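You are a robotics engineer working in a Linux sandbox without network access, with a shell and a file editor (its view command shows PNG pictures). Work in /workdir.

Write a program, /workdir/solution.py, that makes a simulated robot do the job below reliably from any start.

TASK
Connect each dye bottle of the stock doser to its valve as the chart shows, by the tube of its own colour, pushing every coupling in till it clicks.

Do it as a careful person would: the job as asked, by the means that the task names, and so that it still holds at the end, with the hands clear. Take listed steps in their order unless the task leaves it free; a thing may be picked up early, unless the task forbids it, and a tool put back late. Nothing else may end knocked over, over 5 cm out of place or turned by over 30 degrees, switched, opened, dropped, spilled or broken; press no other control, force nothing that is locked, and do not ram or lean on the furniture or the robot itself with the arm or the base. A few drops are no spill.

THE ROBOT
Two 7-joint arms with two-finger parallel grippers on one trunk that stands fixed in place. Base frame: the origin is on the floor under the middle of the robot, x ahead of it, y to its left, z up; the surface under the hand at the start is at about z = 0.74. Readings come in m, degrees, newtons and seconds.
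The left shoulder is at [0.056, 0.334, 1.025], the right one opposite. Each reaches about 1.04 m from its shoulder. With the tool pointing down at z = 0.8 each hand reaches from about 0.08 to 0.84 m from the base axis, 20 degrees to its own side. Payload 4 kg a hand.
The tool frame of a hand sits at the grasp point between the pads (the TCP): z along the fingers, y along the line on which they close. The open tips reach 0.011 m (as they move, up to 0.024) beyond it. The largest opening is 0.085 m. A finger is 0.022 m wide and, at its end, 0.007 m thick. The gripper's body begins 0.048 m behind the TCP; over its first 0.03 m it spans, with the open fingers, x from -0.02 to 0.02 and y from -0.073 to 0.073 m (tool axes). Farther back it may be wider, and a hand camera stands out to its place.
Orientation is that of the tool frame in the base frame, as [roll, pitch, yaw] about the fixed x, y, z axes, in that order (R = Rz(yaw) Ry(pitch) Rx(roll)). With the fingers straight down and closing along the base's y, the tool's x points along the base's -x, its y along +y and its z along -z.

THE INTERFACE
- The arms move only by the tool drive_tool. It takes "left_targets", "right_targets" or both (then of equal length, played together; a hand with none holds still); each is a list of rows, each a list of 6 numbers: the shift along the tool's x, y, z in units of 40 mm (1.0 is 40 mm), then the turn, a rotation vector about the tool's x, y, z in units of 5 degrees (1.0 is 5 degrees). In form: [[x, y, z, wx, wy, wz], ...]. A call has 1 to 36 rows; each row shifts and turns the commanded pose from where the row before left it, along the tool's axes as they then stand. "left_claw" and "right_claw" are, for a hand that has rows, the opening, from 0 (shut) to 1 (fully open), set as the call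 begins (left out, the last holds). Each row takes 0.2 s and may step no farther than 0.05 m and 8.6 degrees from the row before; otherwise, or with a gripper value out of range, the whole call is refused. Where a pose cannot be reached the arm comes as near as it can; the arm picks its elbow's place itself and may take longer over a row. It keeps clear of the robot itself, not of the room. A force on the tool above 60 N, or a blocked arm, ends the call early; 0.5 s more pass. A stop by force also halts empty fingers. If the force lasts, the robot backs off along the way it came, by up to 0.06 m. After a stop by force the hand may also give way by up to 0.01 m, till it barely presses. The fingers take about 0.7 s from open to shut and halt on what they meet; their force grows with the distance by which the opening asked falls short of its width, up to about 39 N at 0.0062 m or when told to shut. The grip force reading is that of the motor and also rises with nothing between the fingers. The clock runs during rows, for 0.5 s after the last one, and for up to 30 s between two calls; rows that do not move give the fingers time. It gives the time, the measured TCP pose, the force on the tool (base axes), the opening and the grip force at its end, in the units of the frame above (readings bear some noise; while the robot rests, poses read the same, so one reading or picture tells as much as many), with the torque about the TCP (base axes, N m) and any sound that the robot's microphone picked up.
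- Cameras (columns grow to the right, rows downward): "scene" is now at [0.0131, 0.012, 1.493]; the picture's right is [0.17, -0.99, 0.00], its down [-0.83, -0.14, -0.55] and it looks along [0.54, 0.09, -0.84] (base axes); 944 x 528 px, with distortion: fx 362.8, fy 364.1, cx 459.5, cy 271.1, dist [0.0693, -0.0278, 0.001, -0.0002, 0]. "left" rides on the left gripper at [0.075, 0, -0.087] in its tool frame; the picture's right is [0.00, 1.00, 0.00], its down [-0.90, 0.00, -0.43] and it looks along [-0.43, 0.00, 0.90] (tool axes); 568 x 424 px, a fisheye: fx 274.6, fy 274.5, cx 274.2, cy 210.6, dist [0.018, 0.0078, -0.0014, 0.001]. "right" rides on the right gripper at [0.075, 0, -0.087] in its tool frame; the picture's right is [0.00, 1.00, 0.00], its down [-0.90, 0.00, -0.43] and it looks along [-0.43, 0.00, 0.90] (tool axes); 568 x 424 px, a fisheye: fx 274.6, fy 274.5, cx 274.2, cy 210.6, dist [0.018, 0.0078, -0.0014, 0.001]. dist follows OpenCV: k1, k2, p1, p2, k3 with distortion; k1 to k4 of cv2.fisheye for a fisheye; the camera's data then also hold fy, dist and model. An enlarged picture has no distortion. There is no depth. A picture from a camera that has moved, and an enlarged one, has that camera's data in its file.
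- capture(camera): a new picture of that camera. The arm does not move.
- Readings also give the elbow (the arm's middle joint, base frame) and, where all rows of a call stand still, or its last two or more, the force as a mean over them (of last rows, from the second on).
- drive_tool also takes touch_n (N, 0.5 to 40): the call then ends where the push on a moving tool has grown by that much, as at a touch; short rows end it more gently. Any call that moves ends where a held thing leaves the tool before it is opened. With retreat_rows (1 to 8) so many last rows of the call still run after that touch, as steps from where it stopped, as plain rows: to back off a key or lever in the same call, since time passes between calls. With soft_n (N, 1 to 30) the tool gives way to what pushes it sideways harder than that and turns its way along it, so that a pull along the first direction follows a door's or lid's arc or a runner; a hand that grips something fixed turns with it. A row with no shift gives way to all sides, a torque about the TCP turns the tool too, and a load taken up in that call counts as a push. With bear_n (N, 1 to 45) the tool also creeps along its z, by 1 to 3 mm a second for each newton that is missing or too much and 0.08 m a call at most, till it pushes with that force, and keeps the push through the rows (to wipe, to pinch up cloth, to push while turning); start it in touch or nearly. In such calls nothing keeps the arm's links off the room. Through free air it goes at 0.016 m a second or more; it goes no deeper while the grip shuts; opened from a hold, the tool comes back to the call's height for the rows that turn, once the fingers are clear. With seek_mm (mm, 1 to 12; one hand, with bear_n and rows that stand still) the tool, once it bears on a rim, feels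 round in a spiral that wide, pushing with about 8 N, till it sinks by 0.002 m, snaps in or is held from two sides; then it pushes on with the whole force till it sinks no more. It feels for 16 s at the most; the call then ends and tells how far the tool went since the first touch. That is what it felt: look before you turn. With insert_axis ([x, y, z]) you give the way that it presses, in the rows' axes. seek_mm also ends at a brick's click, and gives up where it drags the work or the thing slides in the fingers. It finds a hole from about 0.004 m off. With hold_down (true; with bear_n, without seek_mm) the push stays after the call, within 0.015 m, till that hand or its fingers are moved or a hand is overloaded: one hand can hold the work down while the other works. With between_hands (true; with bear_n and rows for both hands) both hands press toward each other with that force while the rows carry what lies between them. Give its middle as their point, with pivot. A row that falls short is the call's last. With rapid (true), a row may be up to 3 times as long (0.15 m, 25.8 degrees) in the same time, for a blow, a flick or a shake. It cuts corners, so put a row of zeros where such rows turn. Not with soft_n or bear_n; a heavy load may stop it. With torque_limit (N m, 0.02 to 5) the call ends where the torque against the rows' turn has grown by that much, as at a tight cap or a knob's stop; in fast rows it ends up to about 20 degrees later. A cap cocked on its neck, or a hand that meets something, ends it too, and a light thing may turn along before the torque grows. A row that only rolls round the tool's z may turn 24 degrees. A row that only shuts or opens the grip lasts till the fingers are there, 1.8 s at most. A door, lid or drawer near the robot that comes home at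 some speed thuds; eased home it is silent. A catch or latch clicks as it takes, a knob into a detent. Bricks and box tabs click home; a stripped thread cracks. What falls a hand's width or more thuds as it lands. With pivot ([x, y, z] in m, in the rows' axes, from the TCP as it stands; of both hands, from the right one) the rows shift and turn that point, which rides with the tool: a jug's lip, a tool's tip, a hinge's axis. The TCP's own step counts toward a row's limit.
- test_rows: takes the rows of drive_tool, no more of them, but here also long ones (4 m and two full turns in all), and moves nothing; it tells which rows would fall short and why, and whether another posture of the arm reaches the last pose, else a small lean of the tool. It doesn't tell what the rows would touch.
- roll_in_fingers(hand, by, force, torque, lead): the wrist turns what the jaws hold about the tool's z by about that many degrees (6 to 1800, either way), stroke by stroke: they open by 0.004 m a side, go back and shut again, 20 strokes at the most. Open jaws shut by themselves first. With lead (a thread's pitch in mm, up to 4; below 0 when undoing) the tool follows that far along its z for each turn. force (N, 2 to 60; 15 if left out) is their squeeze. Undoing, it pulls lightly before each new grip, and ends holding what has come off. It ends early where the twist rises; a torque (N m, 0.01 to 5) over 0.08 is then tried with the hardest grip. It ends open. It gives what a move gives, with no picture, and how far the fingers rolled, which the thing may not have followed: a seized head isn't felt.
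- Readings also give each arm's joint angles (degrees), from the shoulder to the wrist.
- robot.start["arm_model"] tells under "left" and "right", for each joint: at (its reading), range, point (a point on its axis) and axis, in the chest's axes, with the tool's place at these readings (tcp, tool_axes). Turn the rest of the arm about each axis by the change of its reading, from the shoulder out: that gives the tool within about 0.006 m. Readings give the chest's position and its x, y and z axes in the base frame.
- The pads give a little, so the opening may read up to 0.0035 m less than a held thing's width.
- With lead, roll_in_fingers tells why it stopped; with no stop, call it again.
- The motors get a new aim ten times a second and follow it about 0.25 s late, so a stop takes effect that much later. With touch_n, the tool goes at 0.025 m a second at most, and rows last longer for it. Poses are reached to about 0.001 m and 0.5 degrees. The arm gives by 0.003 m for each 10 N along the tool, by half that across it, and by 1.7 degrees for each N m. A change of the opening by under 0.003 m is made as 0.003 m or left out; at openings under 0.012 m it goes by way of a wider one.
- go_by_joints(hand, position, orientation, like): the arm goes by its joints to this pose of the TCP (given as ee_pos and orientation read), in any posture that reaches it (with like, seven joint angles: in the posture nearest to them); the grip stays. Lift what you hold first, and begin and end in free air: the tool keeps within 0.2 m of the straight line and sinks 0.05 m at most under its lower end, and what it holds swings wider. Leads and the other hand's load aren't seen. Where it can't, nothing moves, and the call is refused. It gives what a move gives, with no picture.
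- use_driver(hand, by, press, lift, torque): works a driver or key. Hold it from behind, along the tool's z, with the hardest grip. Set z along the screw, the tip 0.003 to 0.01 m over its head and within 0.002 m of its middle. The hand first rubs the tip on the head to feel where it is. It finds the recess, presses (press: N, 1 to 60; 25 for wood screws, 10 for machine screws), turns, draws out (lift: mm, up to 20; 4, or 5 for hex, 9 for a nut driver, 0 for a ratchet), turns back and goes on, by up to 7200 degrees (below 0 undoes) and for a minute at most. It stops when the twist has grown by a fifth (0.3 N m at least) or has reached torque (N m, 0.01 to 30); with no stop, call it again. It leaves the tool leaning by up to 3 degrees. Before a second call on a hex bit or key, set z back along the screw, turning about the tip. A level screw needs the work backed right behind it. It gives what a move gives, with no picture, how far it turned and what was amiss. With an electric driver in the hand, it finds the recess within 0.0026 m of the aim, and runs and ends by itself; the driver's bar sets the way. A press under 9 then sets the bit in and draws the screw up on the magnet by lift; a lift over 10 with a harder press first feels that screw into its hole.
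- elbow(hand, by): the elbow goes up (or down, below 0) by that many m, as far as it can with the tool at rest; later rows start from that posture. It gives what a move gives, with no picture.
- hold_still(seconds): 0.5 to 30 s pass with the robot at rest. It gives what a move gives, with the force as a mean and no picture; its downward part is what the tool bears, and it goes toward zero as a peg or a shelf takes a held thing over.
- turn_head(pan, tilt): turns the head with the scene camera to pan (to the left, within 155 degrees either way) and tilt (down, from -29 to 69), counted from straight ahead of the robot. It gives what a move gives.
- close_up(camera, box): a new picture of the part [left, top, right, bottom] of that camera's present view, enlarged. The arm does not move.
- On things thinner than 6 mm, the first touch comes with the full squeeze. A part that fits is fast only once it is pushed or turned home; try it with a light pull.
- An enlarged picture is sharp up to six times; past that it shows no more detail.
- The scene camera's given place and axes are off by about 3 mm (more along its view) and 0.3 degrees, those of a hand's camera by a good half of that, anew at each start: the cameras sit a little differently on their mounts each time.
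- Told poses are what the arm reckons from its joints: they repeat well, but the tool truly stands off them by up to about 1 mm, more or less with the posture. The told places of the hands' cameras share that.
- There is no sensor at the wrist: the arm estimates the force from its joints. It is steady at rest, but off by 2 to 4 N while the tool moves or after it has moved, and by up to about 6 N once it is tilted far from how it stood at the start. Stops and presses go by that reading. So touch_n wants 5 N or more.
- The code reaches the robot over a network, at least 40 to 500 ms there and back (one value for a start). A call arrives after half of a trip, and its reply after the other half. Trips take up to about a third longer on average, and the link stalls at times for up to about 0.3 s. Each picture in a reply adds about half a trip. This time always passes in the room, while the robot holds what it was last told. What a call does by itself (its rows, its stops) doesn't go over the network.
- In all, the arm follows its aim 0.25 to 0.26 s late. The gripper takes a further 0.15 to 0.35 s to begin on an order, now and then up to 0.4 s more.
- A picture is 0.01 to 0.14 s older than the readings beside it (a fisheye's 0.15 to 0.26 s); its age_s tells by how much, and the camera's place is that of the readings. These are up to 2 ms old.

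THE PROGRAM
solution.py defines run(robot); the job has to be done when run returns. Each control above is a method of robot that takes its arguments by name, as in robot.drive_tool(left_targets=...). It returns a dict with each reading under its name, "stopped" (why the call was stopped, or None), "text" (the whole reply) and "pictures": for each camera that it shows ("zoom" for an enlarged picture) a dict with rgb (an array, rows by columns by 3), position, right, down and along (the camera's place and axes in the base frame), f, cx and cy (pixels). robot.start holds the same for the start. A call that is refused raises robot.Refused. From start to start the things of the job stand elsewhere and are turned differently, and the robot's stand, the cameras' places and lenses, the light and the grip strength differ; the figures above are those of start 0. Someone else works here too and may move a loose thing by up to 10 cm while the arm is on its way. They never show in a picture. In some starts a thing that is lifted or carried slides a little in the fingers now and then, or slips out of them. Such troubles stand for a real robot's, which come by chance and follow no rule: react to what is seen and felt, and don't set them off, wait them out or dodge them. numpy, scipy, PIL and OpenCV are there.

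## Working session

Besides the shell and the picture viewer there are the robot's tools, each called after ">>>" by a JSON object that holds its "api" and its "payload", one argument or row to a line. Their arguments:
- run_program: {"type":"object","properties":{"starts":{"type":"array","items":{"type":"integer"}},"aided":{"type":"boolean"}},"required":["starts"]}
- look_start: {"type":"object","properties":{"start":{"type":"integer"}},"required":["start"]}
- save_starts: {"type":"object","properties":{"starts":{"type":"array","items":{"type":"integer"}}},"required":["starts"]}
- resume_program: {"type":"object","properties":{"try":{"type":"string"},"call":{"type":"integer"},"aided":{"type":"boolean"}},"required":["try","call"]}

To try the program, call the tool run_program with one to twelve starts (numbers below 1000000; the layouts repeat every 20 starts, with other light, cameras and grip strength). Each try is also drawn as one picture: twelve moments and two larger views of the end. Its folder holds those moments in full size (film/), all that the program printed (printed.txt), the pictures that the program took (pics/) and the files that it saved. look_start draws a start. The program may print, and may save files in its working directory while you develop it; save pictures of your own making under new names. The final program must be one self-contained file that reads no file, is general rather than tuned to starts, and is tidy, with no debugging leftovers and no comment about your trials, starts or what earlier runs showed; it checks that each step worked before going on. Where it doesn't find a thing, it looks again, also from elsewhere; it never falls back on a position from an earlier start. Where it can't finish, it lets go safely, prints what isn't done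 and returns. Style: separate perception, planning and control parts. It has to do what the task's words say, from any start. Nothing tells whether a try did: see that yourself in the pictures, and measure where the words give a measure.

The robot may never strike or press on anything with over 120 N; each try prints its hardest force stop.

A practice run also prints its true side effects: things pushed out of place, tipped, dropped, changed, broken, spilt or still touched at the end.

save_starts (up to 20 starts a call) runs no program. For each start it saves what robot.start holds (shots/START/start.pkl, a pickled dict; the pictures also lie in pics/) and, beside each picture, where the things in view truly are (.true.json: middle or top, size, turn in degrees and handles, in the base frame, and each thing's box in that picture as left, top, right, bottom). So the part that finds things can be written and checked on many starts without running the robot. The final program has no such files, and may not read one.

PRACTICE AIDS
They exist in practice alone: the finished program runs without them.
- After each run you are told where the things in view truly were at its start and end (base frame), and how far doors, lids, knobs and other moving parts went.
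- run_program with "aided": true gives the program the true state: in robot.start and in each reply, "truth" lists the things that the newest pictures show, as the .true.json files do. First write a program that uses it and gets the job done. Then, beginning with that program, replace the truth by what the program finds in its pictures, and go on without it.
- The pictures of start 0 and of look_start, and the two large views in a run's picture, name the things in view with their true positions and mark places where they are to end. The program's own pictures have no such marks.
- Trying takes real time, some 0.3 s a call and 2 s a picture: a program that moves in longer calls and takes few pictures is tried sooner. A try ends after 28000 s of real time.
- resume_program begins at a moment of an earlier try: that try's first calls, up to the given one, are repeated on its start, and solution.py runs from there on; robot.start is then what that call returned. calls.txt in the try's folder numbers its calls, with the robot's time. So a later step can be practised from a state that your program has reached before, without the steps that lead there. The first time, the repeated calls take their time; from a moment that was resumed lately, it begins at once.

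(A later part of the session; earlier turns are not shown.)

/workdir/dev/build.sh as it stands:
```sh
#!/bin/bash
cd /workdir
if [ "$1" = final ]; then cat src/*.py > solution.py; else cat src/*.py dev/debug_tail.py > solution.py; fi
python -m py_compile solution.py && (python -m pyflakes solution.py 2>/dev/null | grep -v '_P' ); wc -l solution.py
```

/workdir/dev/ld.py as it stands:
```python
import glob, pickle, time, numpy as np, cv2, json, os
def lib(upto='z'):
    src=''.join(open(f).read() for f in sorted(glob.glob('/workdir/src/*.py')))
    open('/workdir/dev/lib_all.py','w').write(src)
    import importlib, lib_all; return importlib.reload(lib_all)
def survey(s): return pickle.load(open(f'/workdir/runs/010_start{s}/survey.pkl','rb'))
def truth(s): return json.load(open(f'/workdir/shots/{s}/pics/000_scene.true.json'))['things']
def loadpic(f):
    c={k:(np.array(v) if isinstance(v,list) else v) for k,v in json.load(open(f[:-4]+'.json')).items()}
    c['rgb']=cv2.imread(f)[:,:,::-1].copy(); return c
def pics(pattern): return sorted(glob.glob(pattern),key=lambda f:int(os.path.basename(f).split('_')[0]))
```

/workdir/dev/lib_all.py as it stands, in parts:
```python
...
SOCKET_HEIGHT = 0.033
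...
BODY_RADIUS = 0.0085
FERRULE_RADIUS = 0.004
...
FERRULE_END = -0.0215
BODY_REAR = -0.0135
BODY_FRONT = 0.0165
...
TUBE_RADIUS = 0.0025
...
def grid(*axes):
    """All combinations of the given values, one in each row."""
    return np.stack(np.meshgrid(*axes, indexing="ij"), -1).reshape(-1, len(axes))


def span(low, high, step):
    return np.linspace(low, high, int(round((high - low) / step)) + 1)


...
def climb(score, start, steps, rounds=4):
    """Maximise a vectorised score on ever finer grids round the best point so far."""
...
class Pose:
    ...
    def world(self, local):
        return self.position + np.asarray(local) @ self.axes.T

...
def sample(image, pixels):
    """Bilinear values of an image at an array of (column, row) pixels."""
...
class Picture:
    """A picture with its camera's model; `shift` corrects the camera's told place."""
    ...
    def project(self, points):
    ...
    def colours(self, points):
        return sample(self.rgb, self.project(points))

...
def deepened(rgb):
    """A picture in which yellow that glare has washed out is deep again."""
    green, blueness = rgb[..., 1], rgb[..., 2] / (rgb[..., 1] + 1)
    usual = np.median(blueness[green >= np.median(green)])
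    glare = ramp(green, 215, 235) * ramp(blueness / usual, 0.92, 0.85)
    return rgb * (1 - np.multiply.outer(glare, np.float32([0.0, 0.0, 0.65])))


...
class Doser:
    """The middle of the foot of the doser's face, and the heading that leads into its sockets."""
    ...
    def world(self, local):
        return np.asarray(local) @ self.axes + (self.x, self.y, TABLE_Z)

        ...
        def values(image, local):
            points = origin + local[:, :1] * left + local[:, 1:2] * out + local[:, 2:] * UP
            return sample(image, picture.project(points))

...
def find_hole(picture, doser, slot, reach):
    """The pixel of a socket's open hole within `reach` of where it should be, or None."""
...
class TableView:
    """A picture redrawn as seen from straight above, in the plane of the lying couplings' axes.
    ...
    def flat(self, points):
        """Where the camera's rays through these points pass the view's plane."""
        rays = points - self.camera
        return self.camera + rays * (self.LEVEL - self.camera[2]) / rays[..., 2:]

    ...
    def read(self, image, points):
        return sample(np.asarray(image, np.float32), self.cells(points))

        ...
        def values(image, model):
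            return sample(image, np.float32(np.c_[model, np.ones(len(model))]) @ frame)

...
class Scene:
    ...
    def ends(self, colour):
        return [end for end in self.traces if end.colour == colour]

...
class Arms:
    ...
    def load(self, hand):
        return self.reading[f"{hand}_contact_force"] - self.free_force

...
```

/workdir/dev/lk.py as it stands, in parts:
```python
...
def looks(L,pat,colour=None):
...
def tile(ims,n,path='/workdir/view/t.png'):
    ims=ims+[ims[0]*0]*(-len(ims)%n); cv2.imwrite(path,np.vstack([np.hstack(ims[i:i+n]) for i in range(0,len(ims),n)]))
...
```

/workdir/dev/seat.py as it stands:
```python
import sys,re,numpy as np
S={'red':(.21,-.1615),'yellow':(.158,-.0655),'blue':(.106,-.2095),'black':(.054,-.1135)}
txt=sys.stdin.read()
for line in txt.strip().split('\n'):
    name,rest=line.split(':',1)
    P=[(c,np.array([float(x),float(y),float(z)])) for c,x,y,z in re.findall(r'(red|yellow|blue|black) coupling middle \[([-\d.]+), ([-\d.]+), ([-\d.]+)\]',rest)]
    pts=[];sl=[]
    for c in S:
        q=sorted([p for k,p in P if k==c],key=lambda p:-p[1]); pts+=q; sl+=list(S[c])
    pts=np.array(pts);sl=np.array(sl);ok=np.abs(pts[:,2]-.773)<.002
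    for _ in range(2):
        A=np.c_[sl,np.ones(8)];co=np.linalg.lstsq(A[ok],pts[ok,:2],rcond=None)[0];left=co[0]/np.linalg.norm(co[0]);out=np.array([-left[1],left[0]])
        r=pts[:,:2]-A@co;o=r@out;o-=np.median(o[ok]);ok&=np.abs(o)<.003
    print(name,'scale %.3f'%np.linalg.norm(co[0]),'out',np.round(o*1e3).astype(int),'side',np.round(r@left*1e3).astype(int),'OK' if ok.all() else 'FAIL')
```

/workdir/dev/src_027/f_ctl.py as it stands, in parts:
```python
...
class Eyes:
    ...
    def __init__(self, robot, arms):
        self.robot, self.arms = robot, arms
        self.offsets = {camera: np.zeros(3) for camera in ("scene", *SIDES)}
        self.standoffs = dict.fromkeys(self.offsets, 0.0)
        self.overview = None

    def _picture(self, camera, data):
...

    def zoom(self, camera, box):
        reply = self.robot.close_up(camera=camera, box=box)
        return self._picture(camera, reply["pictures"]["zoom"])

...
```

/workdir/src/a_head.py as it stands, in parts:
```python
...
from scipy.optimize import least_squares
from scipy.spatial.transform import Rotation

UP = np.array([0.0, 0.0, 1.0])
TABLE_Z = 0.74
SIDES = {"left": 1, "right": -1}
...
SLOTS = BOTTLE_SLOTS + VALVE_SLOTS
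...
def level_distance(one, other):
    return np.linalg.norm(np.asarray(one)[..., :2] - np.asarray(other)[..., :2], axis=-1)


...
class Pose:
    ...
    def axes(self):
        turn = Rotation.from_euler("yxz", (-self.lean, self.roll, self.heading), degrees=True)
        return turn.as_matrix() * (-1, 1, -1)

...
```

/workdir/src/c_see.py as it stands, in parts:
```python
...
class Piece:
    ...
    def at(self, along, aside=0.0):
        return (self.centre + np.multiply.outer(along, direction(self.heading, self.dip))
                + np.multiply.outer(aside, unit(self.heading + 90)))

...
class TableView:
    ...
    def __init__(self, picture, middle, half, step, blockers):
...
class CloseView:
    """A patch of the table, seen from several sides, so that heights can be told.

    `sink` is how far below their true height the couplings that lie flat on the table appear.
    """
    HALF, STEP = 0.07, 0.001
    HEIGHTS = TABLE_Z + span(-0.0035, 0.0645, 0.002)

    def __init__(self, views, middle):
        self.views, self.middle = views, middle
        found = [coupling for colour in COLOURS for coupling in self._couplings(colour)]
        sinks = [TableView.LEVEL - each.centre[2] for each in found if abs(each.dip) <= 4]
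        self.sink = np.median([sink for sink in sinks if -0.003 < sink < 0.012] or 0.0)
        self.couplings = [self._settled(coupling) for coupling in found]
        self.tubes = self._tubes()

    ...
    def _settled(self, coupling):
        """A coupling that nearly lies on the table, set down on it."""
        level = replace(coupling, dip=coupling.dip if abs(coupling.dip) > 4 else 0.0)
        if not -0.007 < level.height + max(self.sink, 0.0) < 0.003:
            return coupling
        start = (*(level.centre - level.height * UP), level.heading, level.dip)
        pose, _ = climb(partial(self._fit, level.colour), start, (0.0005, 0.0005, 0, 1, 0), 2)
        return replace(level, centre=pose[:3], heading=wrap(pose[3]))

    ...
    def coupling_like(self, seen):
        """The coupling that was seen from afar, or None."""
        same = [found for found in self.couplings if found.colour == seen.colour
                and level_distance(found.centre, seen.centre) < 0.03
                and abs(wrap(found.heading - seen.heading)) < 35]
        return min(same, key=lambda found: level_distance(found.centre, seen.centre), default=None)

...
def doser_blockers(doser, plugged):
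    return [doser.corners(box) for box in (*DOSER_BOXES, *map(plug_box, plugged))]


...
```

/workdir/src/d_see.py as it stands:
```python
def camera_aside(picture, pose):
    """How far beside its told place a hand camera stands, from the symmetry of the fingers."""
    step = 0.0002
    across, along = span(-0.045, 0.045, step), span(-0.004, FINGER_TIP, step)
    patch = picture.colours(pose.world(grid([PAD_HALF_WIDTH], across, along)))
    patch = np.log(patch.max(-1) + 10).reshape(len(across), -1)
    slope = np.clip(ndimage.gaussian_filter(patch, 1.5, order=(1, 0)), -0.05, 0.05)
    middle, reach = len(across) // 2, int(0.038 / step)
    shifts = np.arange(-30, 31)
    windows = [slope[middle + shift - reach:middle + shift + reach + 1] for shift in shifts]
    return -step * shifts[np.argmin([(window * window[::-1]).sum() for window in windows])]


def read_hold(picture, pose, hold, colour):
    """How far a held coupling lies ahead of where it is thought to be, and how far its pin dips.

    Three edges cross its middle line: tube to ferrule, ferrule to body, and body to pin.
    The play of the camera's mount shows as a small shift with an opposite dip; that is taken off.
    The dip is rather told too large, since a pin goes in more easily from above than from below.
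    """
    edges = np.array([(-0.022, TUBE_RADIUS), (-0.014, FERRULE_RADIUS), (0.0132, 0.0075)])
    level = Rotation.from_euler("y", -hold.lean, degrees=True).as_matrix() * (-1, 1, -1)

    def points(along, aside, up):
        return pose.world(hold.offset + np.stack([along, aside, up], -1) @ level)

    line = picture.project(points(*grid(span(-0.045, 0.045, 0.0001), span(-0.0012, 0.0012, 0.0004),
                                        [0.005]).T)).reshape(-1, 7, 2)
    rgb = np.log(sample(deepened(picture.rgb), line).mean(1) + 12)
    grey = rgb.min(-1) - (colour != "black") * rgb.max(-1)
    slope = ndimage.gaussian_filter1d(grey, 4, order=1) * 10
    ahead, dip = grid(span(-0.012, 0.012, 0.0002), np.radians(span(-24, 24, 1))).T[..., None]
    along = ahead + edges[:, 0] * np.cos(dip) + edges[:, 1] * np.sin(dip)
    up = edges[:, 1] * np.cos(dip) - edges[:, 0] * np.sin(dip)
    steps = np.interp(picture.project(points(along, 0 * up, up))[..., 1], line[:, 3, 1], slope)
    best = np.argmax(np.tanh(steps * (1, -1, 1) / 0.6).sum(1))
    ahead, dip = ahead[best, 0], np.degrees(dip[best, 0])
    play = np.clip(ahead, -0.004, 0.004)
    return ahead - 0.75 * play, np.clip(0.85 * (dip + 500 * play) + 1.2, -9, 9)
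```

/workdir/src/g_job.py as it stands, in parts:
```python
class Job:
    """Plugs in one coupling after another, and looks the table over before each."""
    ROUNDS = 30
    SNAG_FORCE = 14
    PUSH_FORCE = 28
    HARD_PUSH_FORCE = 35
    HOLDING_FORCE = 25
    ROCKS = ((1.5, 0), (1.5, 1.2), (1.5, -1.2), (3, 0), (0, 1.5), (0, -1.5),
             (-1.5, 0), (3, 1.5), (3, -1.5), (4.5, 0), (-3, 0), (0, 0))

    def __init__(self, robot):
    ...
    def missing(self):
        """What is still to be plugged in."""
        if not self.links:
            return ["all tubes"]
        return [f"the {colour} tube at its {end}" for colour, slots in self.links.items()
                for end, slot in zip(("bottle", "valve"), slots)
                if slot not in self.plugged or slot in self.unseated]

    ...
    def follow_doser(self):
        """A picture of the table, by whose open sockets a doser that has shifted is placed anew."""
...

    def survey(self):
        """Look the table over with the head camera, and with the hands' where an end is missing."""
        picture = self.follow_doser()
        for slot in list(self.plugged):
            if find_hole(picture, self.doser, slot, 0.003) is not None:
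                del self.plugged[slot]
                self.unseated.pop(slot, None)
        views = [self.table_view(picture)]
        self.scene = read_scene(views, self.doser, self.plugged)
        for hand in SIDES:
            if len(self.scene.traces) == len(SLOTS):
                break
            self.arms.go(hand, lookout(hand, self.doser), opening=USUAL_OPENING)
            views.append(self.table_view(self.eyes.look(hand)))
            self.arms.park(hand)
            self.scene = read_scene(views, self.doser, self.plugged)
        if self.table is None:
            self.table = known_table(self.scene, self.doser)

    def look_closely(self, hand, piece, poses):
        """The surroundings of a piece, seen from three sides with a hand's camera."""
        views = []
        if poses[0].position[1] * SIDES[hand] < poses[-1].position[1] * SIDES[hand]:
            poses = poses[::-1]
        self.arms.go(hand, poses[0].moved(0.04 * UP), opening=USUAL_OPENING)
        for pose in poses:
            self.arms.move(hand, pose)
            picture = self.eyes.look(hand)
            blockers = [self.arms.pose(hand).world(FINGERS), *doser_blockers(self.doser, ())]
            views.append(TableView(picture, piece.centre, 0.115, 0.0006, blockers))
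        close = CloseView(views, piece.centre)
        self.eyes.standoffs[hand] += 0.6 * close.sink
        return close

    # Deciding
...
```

```bash
cd /workdir; python - <<'E'
p='src/d_see.py'; s=open(p).read()
new='''def find_plug(view, doser, slot, colour):
    """Where a plugged coupling's body is, in the doser's frame, by the ferrule behind it."""
    turns = np.radians(span(-60, 60, 30))[:, None]

    def band(radius, *alongs):
        arc = radius * np.c_[np.sin(turns), 0 * turns, np.cos(turns)]
        return np.concatenate([arc - (0.0, along, 0.0) for along in alongs])

    def shares(points, centres):
        return view.read(view.dyes[colour], view.flat(doser.world(centres[:, None] + points)))

    def score(centres):
        return (shares(band(BODY_RADIUS, -0.011, -0.006, 0.0), centres).mean(1)
                + shares(band(0.0065, BODY_REAR), centres).mean(1)
                + 0.5 * shares(band(TUBE_RADIUS / 2, -0.025, -0.027), centres).mean(1)
                - 1.5 * shares(band(FERRULE_RADIUS, -0.016, -0.018, -0.02), centres).mean(1)
                - 0.5 * shares(grid([-0.011, 0.011], [0.004, 0.01], [0.0]), centres).mean(1))

    centres = grid(slot + span(-0.015, 0.015, 0.001), BODY_FRONT + span(-0.02, 0.03, 0.001),
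                   [SOCKET_HEIGHT])
    return climb(score, centres[np.argmax(score(centres))], (0.0005, 0.0005, 0), 2)


def proud_plugs(picture, doser, plugged):
    """The middles of the plugged couplings that stand out of the row of the others, by slot."""
    view = TableView(picture, doser.world((0, 0.03, 0)), np.array([0.16, 0.3]), 0.0005, [])
    finds = {slot: find_plug(view, doser, slot, colour) for slot, colour in plugged.items()}
    return finds


'''
open(p,'w').write(new+s)
E
cd dev; cat > t_seat.py <<'E'
from lk import *; L=lib(); import pickle
links={'red':(.21,-.1615),'yellow':(.158,-.0655),'blue':(.106,-.2095),'black':(.054,-.1135)}
ALL={s:[c for c,v in links.items() if s in v][0] for s in L.SLOTS}
K=pickle.load(open('/tmp/ends.pkl','rb')); E=[]; SC=[]
for k in K:
    pic=L.Picture(loadpic(k['file']),k['off']); D=L.Doser(*k['doser'])
    view=L.TableView(pic,D.world((0,0.03,0)),np.array([0.16,0.3]),0.0005,[])
    F=[L.find_plug(view,D,s,c) for s,c in ALL.items()]; P=np.array([f[0] for f in F]); sc=np.array([f[1] for f in F]); SC.append(sc)
    r=P[:,1]-np.polyval(np.polyfit(P[:,0],P[:,1],1),P[:,0]); r-=np.median(r); e=(r-k['true'])*1e3; E.append(e)
    if np.abs(e).max()>1.3 or sc.min()<1.2 or np.abs(r).max()>.002: print(k['tag'],np.round(r*1e3,1),np.round(sc,1),'common %.1f'%(1e3*np.median(P[:,1]-L.BODY_FRONT)))
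print(np.mean(E,0).round(2),np.std(E,0).round(2),np.mean(SC,0).round(2))
E
time python t_seat.py
```

```text
017.0 [-1.3  0.5 -0.1  0.4  0.4 -0.5 -1.   0.1] [2.5 2.5 2.5 2.3 2.5 2.3 2.5 2.5] common -1.7
018.10 [ 0.8  1.6  0.9 -0.8 -1.7 -3.9 -4.3  8.3] [2.5 2.5 2.5 2.4 2.5 2.3 2.5 2.5] common -2.9
018.11 [-0.7 -0.1  0.2 -0.7  0.7 -2.7  0.1  0.2] [2.5 2.4 2.5 2.3 2.5 1.9 2.5 2.5] common -2.5
018.13 [ 0.1  0.4 -0.2 -0.1  2.1 -0.6 -0.3  0.2] [2.5 2.5 2.5 2.4 2.5 2.4 2.5 2.5] common -2.2
018.19 [-0.3  1.7  0.  -2.2  1.  -0.6 -0.   0.6] [2.5 2.5 2.5 2.5 2.5 2.2 2.5 2.5] common -2.9
018.5 [ 0.1  0.9 -0.1 -2.9  1.4  0.9 -0.7 -0.4] [2.5 2.5 2.5 2.3 2.5 2.2 2.5 2.5] common -2.6
018.7 [ 0.   0.1 -0.  -2.   0.1 -1.6 -0.7  0.9] [2.5 2.5 2.5 2.5 2.5 2.2 2.5 2.5] common -4.4
020.21 [-0.2  0.6  0.6 -0.3  2.1 -0.2 -0.3  0.2] [2.5 2.4 2.5 2.3 2.5 2.2 2.5 2.5] common 3.2
020.22 [-0.1  1.9 -0.3 -1.   0.8  0.1  1.2 -0.3] [2.5 2.5 2.5 2.3 2.3 2.2 2.3 2.4] common -2.5
020.23 [-0.1  1.2 -0.2 -2.9  0.4 -1.   0.1  0.4] [2.5 2.5 2.5 2.4 2.5 2.2 2.5 2.5] common -1.6
020.24 [-0.   0.8  0.3 -0.4  0.  -0.2 -0.4  1.1] [2.5 2.5 2.5 2.3 2.4 2.3 2.4 2.4] common -4.5
020.29 [  4.7   2.2  -2.2  -6.2  21.8 -10.7  13.   -7.8] [2.3 2.4 2.4 2.2 1.2 1.  0.9 1.4] common -11.1
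020.37 [-0.8  0.5  0.2 -1.8  0.6 -1.7  0.3 -0.2] [2.5 2.5 2.5 2.3 2.5 2.3 2.5 2.5] common -1.1
021.41 [-0.5  0.6  0.1 -0.3  1.5 -0.1  0.2 -0.7] [2.5 2.5 2.5 2.3 2.5 2.3 2.5 2.4] common -4.2
021.49 [-0.   0.6 -0.  -0.2  0.2 -0.1  0.   0.4] [2.5 2.5 2.5 2.3 2.5 2.2 2.5 2.5] common -4.1
021.51 [-0.4  0.9  0.4 -0.8  1.5 -1.  -0.4  0.6] [2.5 2.5 2.5 2.3 2.5 2.2 2.5 2.5] common -2.9
021.54 [-0.3  0.2  1.6 -1.1  1.1  2.1 -1.1 -0.2] [2.5 2.5 2.5 2.4 2.5 2.2 2.5 2.5] common -3.2
021.58 [-0.7  1.5 -1.5  2.3  1.6  0.1 -0.1 -0.1] [2.5 2.5 2.2 1.8 2.3 2.3 2.4 2.4] common -2.9
021.59 [-0.7  1.4  0.6 -2.5  0.5 -0.3 -0.4  0.3] [2.5 2.5 2.5 2.4 2.5 2.2 2.5 2.5] common -1.6
025.45 [-0.6  0.6 -1.   0.2  0.1 -0.1 -1.2  0.3] [2.5 2.5 2.5 2.3 2.5 2.2 2.5 2.5] common -1.9
025.47 [-0.6  0.6  0.8 -1.8  1.6 -1.6 -0.7  0.7] [2.5 2.5 2.5 2.4 2.5 2.3 2.5 2.5] common -2.6
025.64 [-0.8  1.3  0.6 -0.3  3.  -0.3 -0.7  0.3] [2.5 2.5 2.5 2.4 2.4 2.2 2.4 2.5] common -2.1
025.77 [-0.4  0.7  0.3 -1.3  1.3 -0.9 -0.3  0.3] [2.5 2.5 2.5 2.3 2.5 2.2 2.5 2.5] common -2.1
026.49 [-1.4  0.8  0.6  0.   0.7 -0.4 -0.6 -0. ] [2.5 2.5 2.5 2.4 2.4 2.4 2.4 2.5] common -8.9
026.55 [-0.9  0.2  0.8 -0.3  0.8 -1.3  0.2 -0.2] [2.5 2.5 2.5 2.3 2.5 2.2 2.5 2.5] common -4.8
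026.63 [-0.4  0.1 -0.  -2.7  0.2 -3.2  0.7  0. ] [2.5 2.5 2.5 2.4 2.5 2.3 2.5 2.5] common -3.1
026.68 [-1.7  1.1  1.1  0.1  0.6 -0.1 -0.4 -0.1] [2.  2.5 2.5 2.4 2.4 2.2 2.4 2.4] common -3.4
026.80 [-0.   0.2  0.2 -1.4  0.  -0.2 -0.7  0.5] [2.5 2.5 2.5 2.5 2.2 2.4 2.5 2.5] common -1.5
026.96 [-0.1 -1.6  3.4 -0.3  0.8  0.1  0.9 -0.8] [2.3 2.5 2.5 2.2 2.4 2.3 2.4 2.4] common -2.2
026.97 [-1.1  0.6  0.5 -0.3  1.3 -1.5 -0.1  0.1] [2.5 2.5 2.5 2.2 2.5 2.2 2.5 2.5] common -1.9
027.201 [ 1.5 -1.7  0.8 -1.4  0.3 -0.3 -1.   1.1] [2.5 2.4 2.5 2.2 2.4 2.4 2.5 2.5] common -3.8
027.204 [-0.5  0.5  0.5 -1.   1.5 -0.9 -0.9  0.5] [2.5 2.5 2.5 2.3 2.4 2.2 2.4 2.4] common -3.9
027.207 [-0.6  0.6  1.7 -1.1  1.  -1.1 -0.7  1.2] [2.5 2.5 2.5 2.4 2.5 2.3 2.5 2.5] common -2.7
027.209 [-1.4  0.6  0.3  0.   0.  -0.7 -0.5 -0. ] [2.5 2.5 2.5 2.3 2.5 2.2 2.5 2.5] common -5.5
027.214 [-0.6  1.2  0.6 -1.8  1.5 -1.2 -0.6  0.8] [2.5 2.5 2.5 1.9 2.4 2.3 2.5 2.5] common -4.2
027.215 [-1.   0.7  1.  -0.1  0.6 -0.3  0.1 -0.1] [2.5 2.5 2.5 2.2 2.5 2.2 2.5 2.5] common -1.9
027.219 [-0.3  0.1 -0.  -2.9  0.2 -3.4  0.   0.7] [2.5 2.5 2.5 2.5 2.5 2.4 2.5 2.5] common -1.5
028.101 [ 1.   0.1 -1.3 -0.2  0.1 -0.3  0.8 -0.1] [2.4 2.5 2.5 2.3 2.5 2.4 2.5 2.5] common -3.1
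028.103 [-1.1  0.6  0.1 -2.4  0.4 -2.8  0.4 -0.1] [2.5 2.5 2.5 2.4 2.5 2.4 2.5 2.5] common -3.1
028.104 [ 0.4  0.4  0.9 -0.6 -0.4  6.9 -1.3 -1.5] [2.5 2.5 2.5 2.5 2.4 2.3 2.4 2.4] common -2.4
028.108 [-1.3  0.9  1.3 -0.   0.3  0.  -0.  -0.1] [2.4 2.5 2.5 2.3 2.3 2.3 2.4 2.4] common -5.0
028.111 [-1.   0.3  1.3 -0.7  0.9 -1.   0.2 -0.2] [2.5 2.5 2.5 2.3 2.5 2.3 2.5 2.5] common -2.7
[-0.37  0.42  0.25 -0.72  0.98 -0.75 -0.11 -0.  ] [0.83 0.61 0.73 1.22 2.67 1.5  1.43 1.04] [2.48 2.48 2.49 2.33 2.42 2.24 2.44 2.45]
real	0m30.495s
user	0m30.456s
sys	0m0.472s
```

```bash
cd /workdir; python - <<'E'
p='src/d_see.py'; s=open(p).read()
i=s.index('def camera_aside')
new='''def greyness(rgb, colour):
    """A measure that is high on bare metal and low on a dye."""
    light = np.log(rgb + 12)
    return light.min(-1) - (colour != "black") * light.max(-1)


def find_plug(picture, doser, slot, colour):
    """The middle of a plugged coupling in the doser's frame, found by its ferrule."""
    def top(radius, low, high):
        return grid(span(-0.5, 0.5, 0.25) * radius, -span(low, high, 0.0005), [0.9 * radius])

    def score(centres):
        def grey(points):
            return greyness(picture.colours(doser.world(centres[:, None] + points)), colour).mean(1)

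        tube = grey(top(TUBE_RADIUS, FERRULE_END - 0.004, FERRULE_END - 0.001))
        rear = grey(grid([-0.002, 0.0, 0.002], [-BODY_REAR], span(0.005, 0.008, 0.001)))
        body = grey(top(BODY_RADIUS, BODY_REAR + 0.002, BODY_REAR + 0.01))
        ferrule = grey(top(FERRULE_RADIUS, FERRULE_END, BODY_REAR))
        return ferrule - (tube + rear + body) / 3

    centres = grid(slot + span(-0.015, 0.015, 0.001), BODY_FRONT + span(-0.02, 0.03, 0.001),
                   [SOCKET_HEIGHT])
    return climb(score, centres[np.argmax(score(centres))], (0.0005, 0.0005, 0), 2)


'''
open(p,'w').write(new+s[i:])
E
cd dev; sed -i 's/^    view=L.TableView.*/    pic.rgb=L.deepened(pic.rgb)/; s/find_plug(view,/find_plug(pic,/; s/sc.min()<1.2/sc.min()<.3/' t_seat.py; time python t_seat.py
```

```text
018.10 [ 1.   1.   0.3 -0.3 -1.7 -3.4 -4.1  7.4] [0.9 1.1 0.9 0.9 1.1 1.  0.9 0.9] common -3.2
018.18 [-0.1 -0.1  1.6  0.1 -0.4  0.6 -0.2  0.6] [0.8 1.1 0.7 1.  1.1 0.9 0.8 0.7] common -2.6
020.29 [ 2.8  1.6 -1.  -2.2 -2.2  6.8 -1.3  1. ] [0.8 1.  0.8 1.  0.5 0.3 0.4 0.4] common -14.6
021.58 [  1.3   1.8   0.2 -14.5   0.8  -0.2  -1.1  -1.3] [0.8 1.  0.7 0.8 0.9 1.  0.8 0.7] common -2.7
025.40 [  1.    0.6   0.2 -14.4   0.2  -0.2  -1.   -0.9] [0.9 1.1 0.7 0.9 0.7 0.8 0.8 0.6] common -4.1
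028.101 [  1.6   1.1   0.8 -14.9  -0.    0.   -0.8  -1.3] [0.9 1.1 0.8 0.9 1.  0.9 0.8 0.7] common -3.2
028.104 [ 0.1 -0.1  0.3  0.1 -0.8  6.1 -1.5 -1.6] [0.8 1.  0.8 1.  0.9 1.  0.8 0.7] common -1.7
028.105 [-0.3  0.3 -0.2  1.2 -0.3  1.6  0.2 -0.8] [0.9 1.1 0.9 1.1 1.  1.1 0.9 0.9] common -3.0
[-0.07  0.17  0.02 -0.52  0.01  0.27 -0.24 -0.11] [0.54 0.4  0.44 3.05 0.4  0.92 0.58 0.41] [0.87 1.07 0.85 0.99 1.03 1.   0.84 0.8 ]
real	0m33.435s
user	0m33.660s
sys	0m0.959s
```

```bash
cd /workdir; python - <<'E'
p='src/d_see.py'; s=open(p).read()
s=s.replace("BODY_REAR + 0.002, BODY_REAR + 0.01))","BODY_REAR + 0.002, BODY_REAR + 0.02))")
s=s.replace("span(-0.02, 0.03, 0.001),","span(-0.014, 0.03, 0.001),")
s=s.replace("""    return climb(score, centres[np.argmax(score(centres))], (0.0005, 0.0005, 0), 2)

""","""    return climb(score, centres[np.argmax(score(centres))], (0.0005, 0.0005, 0), 2)[0]


def read_seats(picture, doser, plugged):
    \"\"\"For each slot: where its coupling is, and how far that stands out of the row of all.\"\"\"
    centres = np.array([find_plug(picture, doser, *plug) for plug in plugged.items()])
    left, out, _ = centres.T
    return zip(plugged, doser.world(centres), out - np.polyval(siegelslopes(out, left), left))

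""")
s=s.replace("""    rgb = np.log(sample(deepened(picture.rgb), line).mean(1) + 12)
    grey = rgb.min(-1) - (colour != "black") * rgb.max(-1)
""","""    grey = greyness(sample(deepened(picture.rgb), line).mean(1), colour)
""")
s=s.replace("""            return greyness(picture.colours(doser.world(centres[:, None] + points)), colour).mean(1)
""","""            return sample(image, picture.project(doser.world(centres[:, None] + points))).mean(1)
""")
s=s.replace("""found by its ferrule.\"\"\"
""","""found by its ferrule.\"\"\"
    image = greyness(deepened(picture.rgb), colour)

""")
open(p,'w').write(s)
p='src/a_head.py'; s=open(p).read()
s=s.replace("from scipy.spatial.transform import Rotation\n","from scipy.spatial.transform import Rotation\nfrom scipy.stats import siegelslopes\n")
open(p,'w').write(s)

p='src/c_see.py'; s=open(p).read()
s=s.replace("""    `sink` is how far below their true height the couplings that lie flat on the table appear.
    \"\"\"""","""    `sinks` tell how far below the table's level the level couplings appear, here and in earlier
    views; `sink` is their middle, leaving some room for those that lie on a tube.
    \"\"\"""")
s=s.replace("def __init__(self, views, middle):\n        self.views, self.middle = views, middle","def __init__(self, views, middle, earlier_sinks):\n        self.views, self.middle = views, middle")
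s=s.replace("""        self.sink = np.median([sink for sink in sinks if -0.003 < sink < 0.012] or 0.0)
""","""        self.sinks = [*earlier_sinks, *(sink for sink in sinks if abs(sink) < 0.012)]
        self.sink = np.percentile(self.sinks or 0.0, 60)
""")
s=s.replace("level.height + max(self.sink, 0.0) < 0.003","level.height + self.sink < 0.003")
open(p,'w').write(s)

p='src/f_ctl.py'; s=open(p).read()
s=s.replace("""        self.overview = None
""","""        self.sinks = {hand: [] for hand in SIDES}
        self.overview = None
""")
s=s.replace("""    def zoom(self, camera, box):""","""    def close_view(self, hand, views, middle):
        \"\"\"Join a hand camera's views, and correct its place along its view by what they show.\"\"\"
        close = CloseView(views, middle, self.sinks[hand])
        self.standoffs[hand] += close.sink
        self.sinks[hand] = [sink - close.sink for sink in close.sinks]
        return close

    def zoom(self, camera, box):""")
open(p,'w').write(s)

p='src/g_job.py'; s=open(p).read()
s=s.replace("""        close = CloseView(views, piece.centre)
        self.eyes.standoffs[hand] += 0.6 * close.sink
        return close
""","""        return self.eyes.close_view(hand, views, piece.centre)
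""")
s=s.replace("""    def survey(self):
        \"\"\"Look the table over with the head camera, and with the hands' where an end is missing.\"\"\"
        picture = self.follow_doser()
        for slot in list(self.plugged):
            if find_hole(picture, self.doser, slot, 0.003) is not None:
                del self.plugged[slot]
                self.unseated.pop(slot, None)
""","""    def check_plugs(self, picture):
        \"\"\"Note the couplings that a tube's pull has drawn out of their sockets, or part way out.\"\"\"
        for slot in list(self.plugged):
            if find_hole(picture, self.doser, slot, 0.003) is not None:
                del self.plugged[slot]
                self.unseated.pop(slot, None)
        if len(self.plugged) == len(SLOTS):
            for slot, centre, proud in read_seats(picture, self.doser, self.plugged):
                if proud > 0.003:
                    self.unseated[slot] = centre
                elif proud < 0.001:
                    self.unseated.pop(slot, None)

    def survey(self):
        \"\"\"Look the table over with the head camera, and with the hands' where an end is missing.\"\"\"
        picture = self.follow_doser()
        self.check_plugs(picture)
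""")
s=s.replace("ROUNDS = 30","ROUNDS = 48")
open(p,'w').write(s)
E
cd dev; cat > t_seat.py <<'E'
from lk import *; L=lib(); import pickle
links={'red':(.21,-.1615),'yellow':(.158,-.0655),'blue':(.106,-.2095),'black':(.054,-.1135)}
ALL={s:[c for c,v in links.items() if s in v][0] for s in L.SLOTS}
K=pickle.load(open('/tmp/ends.pkl','rb')); E=[]
for k in K:
    pic=L.Picture(loadpic(k['file']),k['off']); D=L.Doser(*k['doser'])
    r=np.array([p for _,_,p in L.read_seats(pic,D,ALL)]); E.append((r-k['true'])*1e3)
    if np.abs(r).max()>.0016: print(k['tag'],np.round(r*1e3,1))
print(np.median(E,0).round(2),np.std(E,0).round(2))
E
time python t_seat.py
cat > t_sink.py <<'E'
# replays the close looks of a run with the running height correction
from lk import *; L=lib()
from collections import defaultdict
from multiprocessing import Pool
def one(run):
    S=defaultdict(float); P_=defaultdict(list); R=defaultdict(list)
    for k in looks(L,run):
        key=k['hand']; V=[]
        if len(R[key])>=7: continue
        for f,o,g in k['pics']:
            P=L.Picture(loadpic(f),o); P.position-=S[key]*P.axes[:,2]
            V.append(L.TableView(P,k['seen'].centre,0.115,0.0006,[g,*L.doser_blockers(k['doser'],())]))
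        c=L.CloseView(V,k['seen'].centre,P_[key]); S[key]+=c.sink; P_[key]=[s-c.sink for s in c.sinks]; out=''
        if isinstance(k['seen'],L.Coupling):
            f=c.coupling_like(k['seen']); T=[t for t in k['truth'] if t['name']==k['seen'].colour+' coupling']
            if f and T:
                t=min(T,key=lambda t:L.level_distance(t['centre'],f.at(0.0115))); e=(f.at(0.0115)-t['centre'])*1e3
                out='(%.1f@%.0f)'%(e[2],(t['centre'][2]-0.748)*1e3)
        R[key].append('%.1f%s'%(S[key]*1e3,out))
    for h in R: print(run,h,' '.join(R[h]),flush=True)
Pool(2).map(one,sys.argv[1:],1)
E
time python t_sink.py 026_start68 026_start55 027_start201 027_start214 027_start211 026_start96 027_start215 027_start210 026_start75 025_start45
```

```text
018.10 [-0.6  0.1 -0.1  0.1  0.1 -1.1 -1.2 11. ]
020.29 [ 2.6  0.3 -3.4 -5.2 20.5 -0.3 15.4 -2.7]
021.58 [-1.2 -0.2 -1.4  9.1  1.   0.2  0.  -0. ]
025.64 [-0.3  0.1  0.  -0.1  1.9  0.5 -0.4 -0. ]
026.96 [-0.   1.6 -0.2  0.2 -0.2  0.   0.4 -0.2]
028.104 [ 0.1 -0.2  0.4  0.4 -0.1  7.  -0.4 -0.4]
[-0.11  0.01  0.    0.13  0.02  0.14 -0.12 -0.03] [0.56 0.41 0.59 1.41 2.54 0.42 1.67 0.55]
026_start68 right 5.9(0.5@0) 6.1(-0.5@1) 5.9(-0.5@1) 5.8(-0.5@1) 5.8(-0.5@1) 5.8(-0.5@1) 5.7(-0.5@1)
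026_start68 left -4.0(-0.5@1)
026_start55 right 2.4(0.5@0) 1.8(-0.5@1) 1.5(0.5@0) 1.2(-0.5@1) 1.1(-0.5@1) 1.1(0.6@13)
026_start55 left 7.8(0.7@0) 7.9(0.7@0) 7.8(0.5@0) 8.2(-0.5@1) 8.4(0.5@0)
027_start201 right 2.0(0.5@0) 2.0(-0.5@1) 2.0(-0.5@1) 2.0(0.8@0)
027_start201 left 1.0(0.5@0) 0.5(0.5@0) 1.2(-1.3@7) 1.6 1.9(-0.5@7) 1.9(1.5@5) 1.7(-0.3@6)
027_start214 right 2.8(0.5@0) 2.9(-0.5@1) 2.8(0.5@0) 2.7(-0.5@1) 2.4(-0.5@1) 2.4(0.6@4) 1.9(0.5@0)
027_start214 left 2.2(-0.5@1) 2.2(-0.2@1) 2.2(0.7@0) 2.2(0.8@0)
027_start211 right 1.6(0.5@0) 1.9(-0.5@1) 1.5(-0.5@1) 0.8(0.5@0)
027_start211 left 5.7(0.5@0) 6.7(-0.5@1) 6.8(-0.5@1) 6.8(-0.4@11) 6.9(-0.5@1)
026_start96 right -1.1(-0.5@1) -1.3(-0.5@1) -0.6(0.5@0) -0.9(-0.5@1) -1.2(0.5@0) -1.3(-0.5@1) -1.3(-0.5@1)
026_start96 left 1.6(-0.5@1)
027_start215 right 2.9(0.5@0) 2.9(-0.5@1) 2.9(0.5@0) 2.7(-0.5@1) 2.7(-0.5@1) 2.5(1.3@25) 2.5
027_start215 left -0.4(0.5@0) 0.3(0.5@0) 0.4(0.5@0) 0.4(-0.5@1) 0.6(-0.5@1) 0.8(-0.5@1) 0.9(-0.5@1)
027_start210 right 2.6(0.5@0) 2.5(0.5@0) 3.0(-0.5@1) 2.8(-0.5@1) 3.1(0.5@0) 3.0(-0.3@1) 3.1(-0.5@1)
027_start210 left 2.2(-0.5@1) 2.2(1.9@3) 2.2(2.8@3) 2.2(2.8@3) 2.2(3.6@3) 2.1(-0.5@1)
026_start75 right 1.7(0.5@0) 1.5(-0.5@1) 0.6(0.5@0) 0.4(-0.5@1) 0.4(-0.5@1) 0.4(-1.7@8) 0.4(-0.5@1)
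026_start75 left 3.2(0.5@0) 4.1(0.5@0) 4.3(0.5@0)
025_start45 right 1.8(0.5@0) 0.8(0.5@0)
025_start45 left -1.1(0.5@0) -1.4(-0.5@1) -1.7(0.5@0) -1.6(0.5@0) -1.5(-0.5@1) -1.4(0.5@0) -1.3(-0.5@1)
real	0m58.340s
user	0m52.555s
sys	0m6.817s

real	1m29.019s
user	2m26.259s
sys	0m23.567s
```

```bash
cd /workdir/dev; python - <<'E'
from lk import *; L=lib(); import pickle
K=pickle.load(open('/tmp/ends.pkl','rb')); ims=[]
for k in K:
    if k['tag'] not in ('021.58','020.29','026.96'): continue
    pic=L.Picture(loadpic(k['file']),k['off']); D=L.Doser(*k['doser'])
    im=pic.colours(D.world(L.grid(L.span(-0.03,0.075,.0004),L.span(.25,-.25,-.0004),[L.SOCKET_HEIGHT])[:,[1,0,2]])).reshape(-1,1251,3)
    im=np.uint8(im[:,:,::-1]).copy(); cv2.putText(im,k['tag'],(4,20),0,.6,(255,0,255),2); ims.append(im)
tile(ims,1)
E
```

```text
(no output)
```

View /workdir/view/t.png

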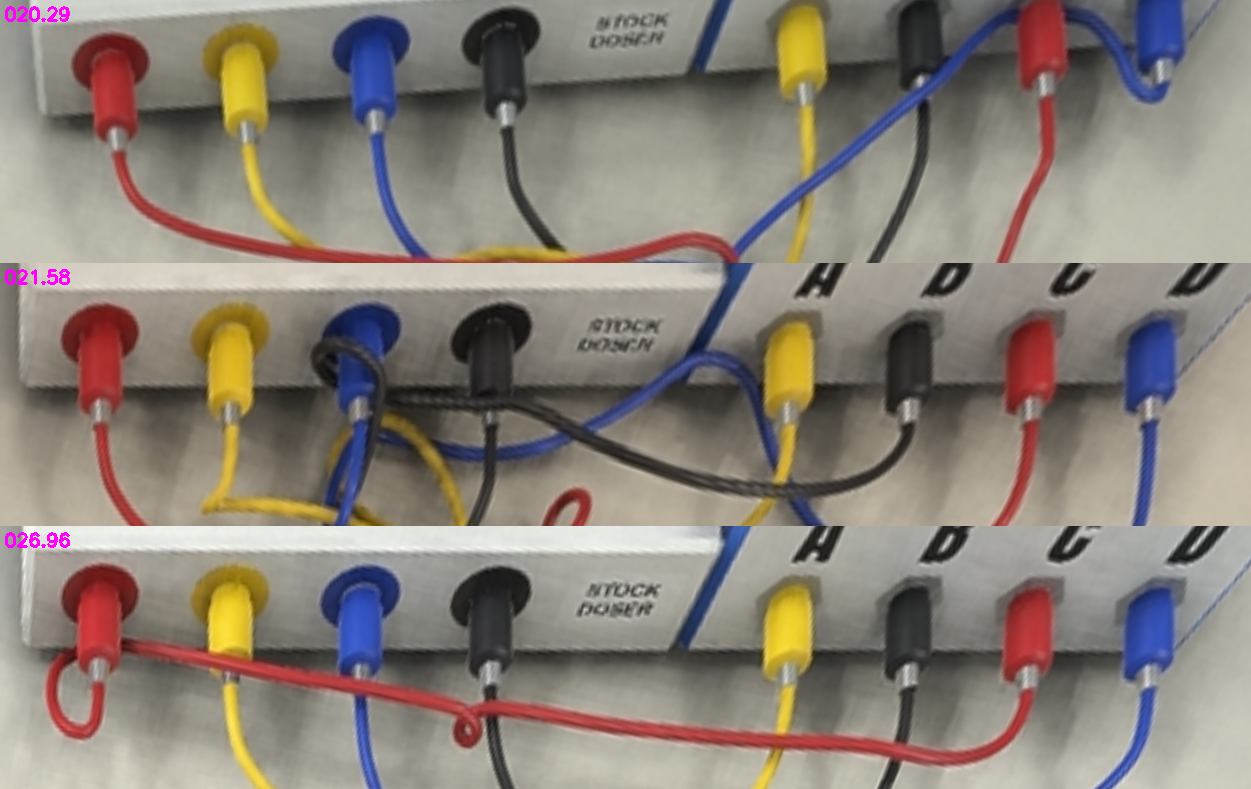

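```bash
cd /workdir; python - <<'E'
p='src/d_see.py'; s=open(p).read()
i=s.index('def find_plug'); j=s.index('def camera_aside')
new='''def find_plug(picture, doser, colour, centres):
    """At which of these middles (in the doser's frame) a coupling's ferrule shows best."""
    image = greyness(deepened(picture.rgb), colour)

    def grey(points):
        return sample(image, picture.project(doser.world(centres[:, None] + points))).mean(1)

    def top(radius, low, high):
        return grey(grid(span(-0.5, 0.5, 0.25) * radius, -span(low, high, 0.0005), [0.9 * radius]))

    dyed = (top(TUBE_RADIUS, FERRULE_END - 0.004, FERRULE_END - 0.001),
            grey(grid([-0.002, 0.0, 0.002], [-BODY_REAR], span(0.005, 0.008, 0.001))),
            top(BODY_RADIUS, BODY_REAR + 0.002, BODY_REAR + 0.02))
    return centres[np.argmax(top(FERRULE_RADIUS, FERRULE_END, BODY_REAR) - np.mean(dyed, 0))]


def read_seats(picture, doser, plugged):
    """For each slot: where its coupling is, and how far that stands out of the row of all."""
    def row(places, asides, outs):
        left, out, _ = np.transpose([
            find_plug(picture, doser, colour, place + grid(asides, outs, [SOCKET_HEIGHT]))
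            for colour, place in zip(plugged.values(), places)])
        return (np.c_[slots + np.median(left - slots), np.polyval(siegelslopes(out, left), slots),
                      0 * slots], out)

    slots = np.array(list(plugged))
    seats, _ = row(grid(slots, [BODY_FRONT], [0.0]), span(-0.015, 0.015, 0.001),
                   span(-0.03, 0.015, 0.001))
    seats, out = row(seats, (-0.0007, 0.0, 0.0007), span(-0.003, 0.028, 0.00025))
    centres = doser.world(np.c_[seats[:, 0], out, 0 * out + SOCKET_HEIGHT])
    return zip(plugged, centres, out - seats[:, 1])


'''
open(p,'w').write(s[:i]+new+s[j:])
E
cd dev; time python t_seat.py
```

```text
018.10 [-0.1  0.1  0.1  0.4 -0.2 -1.4 -1.7 10.4]
018.18 [ 0.   0.   2.2  0.  -0.5  0.5 -0.3  0.8]
020.29 [-0.5  0.2 -0.7  0.  -0.7 -0.2  2.1 -0.7]
025.64 [-0.1  0.1  0.1 -0.1  1.6  0.1 -0.6 -0.4]
028.104 [ 0.  -0.2  0.4  0.4 -0.1  6.7 -0.4 -0.1]
[-0.13  0.04 -0.    0.1  -0.02  0.12 -0.17 -0.03] [0.49 0.37 0.5  0.35 0.36 0.39 0.45 0.44]
real	1m50.277s
user	1m42.204s
sys	0m9.136s
```

```bash
cd /workdir; tail -2 runs/028_start104/calls.txt; dev/build.sh; cd dev; python resume2.py 028_start104 692 "kBV yBV bBV rBV" 6
```

```text
691 1505.7 s drive_tool
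692 1505.8 s close_up
1997 solution.py
Doser(x=np.float64(0.6005068757179594), y=np.float64(-0.06564833383774099), heading=np.float64(15.15963958239755)) Doser(x=np.float64(0.5905935661562858), y=np.float64(-0.06430719568409843), heading=np.float64(14.549245735913727)) 2 {'scene': array([-0.00991331,  0.00134114,  0.        ]), 'left': array([ 0.    , -0.0002,  0.    ]), 'right': array([0.    , 0.0014, 0.    ])}
resume at call 692
```

>>> {"api": "resume_program", "payload": {
  "try": "028_start104",
  "call": 692,
  "aided": true
}}

```text
start 104: the program ran to its end; ended at 1584 s after 41 calls; force stops 0; side effects: none; picture: runs/030_start104/film.png
truly, at the start (base frame, m): red dosing tube middle [0.315, 0.026, 0.743]; red coupling middle [0.302, 0.184, 0.748], turned 75.0 degrees; red coupling middle [0.326, 0.183, 0.748], turned 133.0 degrees; yellow dosing tube middle [0.366, 0.054, 0.743]; yellow coupling middle [0.394, -0.102, 0.748], turned -19.0 degrees; yellow coupling middle [0.36, -0.104, 0.748], turned -105.0 degrees; blue dosing tube middle [0.442, 0.069, 0.75]; blue coupling middle [0.416, 0.224, 0.748], turned -168.0 degrees; blue coupling middle [0.468, 0.225, 0.749], turned 175.0 degrees; black dosing tube middle [0.436, 0.068, 0.744]; black coupling middle [0.488, -0.085, 0.749], turned -35.0 degrees; black coupling middle [0.446, -0.088, 0.748], turned 176.0 degrees; stock doser middle [0.651, -0.047, 0.812], turned -75.0 degrees
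truly, at the end (base frame, m): red dosing tube middle [0.484, -0.068, 0.762]; red coupling middle [0.537, 0.139, 0.773], turned -74.0 degrees; red coupling middle [0.634, -0.219, 0.773], turned 105.0 degrees; yellow dosing tube middle [0.47, -0.042, 0.766]; yellow coupling middle [0.551, 0.089, 0.773], turned 106.0 degrees; yellow coupling middle [0.609, -0.126, 0.773], turned -75.0 degrees; blue dosing tube middle [0.518, -0.139, 0.767]; blue coupling middle [0.564, 0.039, 0.773], turned 105.0 degrees; blue coupling middle [0.647, -0.265, 0.773], turned 104.0 degrees; black dosing tube middle [0.491, -0.049, 0.772]; black coupling middle [0.578, -0.011, 0.773], turned -8.0 degrees; black coupling middle [0.621, -0.173, 0.773], turned -76.0 degrees
All four tubes are connected.
```

```bash
cd /workdir; cut -c1-250 runs/030_start104/notes.txt; echo "104: red coupling middle [0.537, 0.139, 0.773], red coupling middle [0.634, -0.219, 0.773], yellow coupling middle [0.551, 0.089, 0.773], yellow coupling middle [0.609, -0.126, 0.773], blue coupling middle [0.564, 0.039, 0.773], blue coupling middle [0.647, -0.265, 0.773], black coupling middle [0.578, -0.011, 0.773], black coupling middle [0.621, -0.173, 0.773]" | python dev/seat.py
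```

```text
#695-696 survey[] -> None plugged [-0.2095, -0.1615, -0.1135, -0.0655, 0.054, 0.106, 0.158, 0.21] 
  #697 doser truth ([0.651, -0.047, 0.812], -75.0)
#699-704 hold_doser[left -0.1135] -> None P(0.5886,0.0009,0.8240,14.6,15.4) w0.0 g29.0 F[-7.5, 8.4, 25.7] t1533.6
  #725 doser truth ([0.653, -0.047, 0.812], -75.0)
#705-726 push_home[right H(-3.9,19.3,12.0) 35] -> None n21 peak34 gap-43.4 NOCLICK
  #727 t=1555.0 stopped in row 7 (right hand): the force on the tool changed by as much as was asked; the commanded pose now lies on the row's line, as far along as the tool got ["stopped in row 7 (right hand): the force on the tool changed by as muc
#726-727 comes_out[right H(-3.9,19.3,12.0)] -> False P(0.6097,-0.1756,0.7913,15.1,11.5) w0.0168 g35.5 F[-2.9, -0.5, -1.4] t1555.0
#726-727 leave_in[right -0.1135] -> None P(0.6097,-0.1756,0.7913,15.1,11.5) w0.0168 g35.5 F[-2.9, -0.5, -1.4] t1555.0
#729-730 let_go[right] -> None P(0.6107,-0.1758,0.7915,15.1,11.4) w0.0264 g0.1 F[-1.3, -0.4, -0.2] t1562.6
#730-732 withdraw[right] -> None P(0.3991,-0.4795,1.0202,-45.0,0.1) w0.0852 g0.1 F[0.6, 2.3, -0.7] t1583.3
#696-732 press_home[-0.1135] -> None 
#732-733 survey[] -> None plugged [-0.2095, -0.1615, -0.1135, -0.0655, 0.054, 0.106, 0.158, 0.21] 
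cpu 4
104 scale 0.998 out [0 0 0 0 0 0 0 1] side [0 0 0 0 0 0 0 0] OK
```

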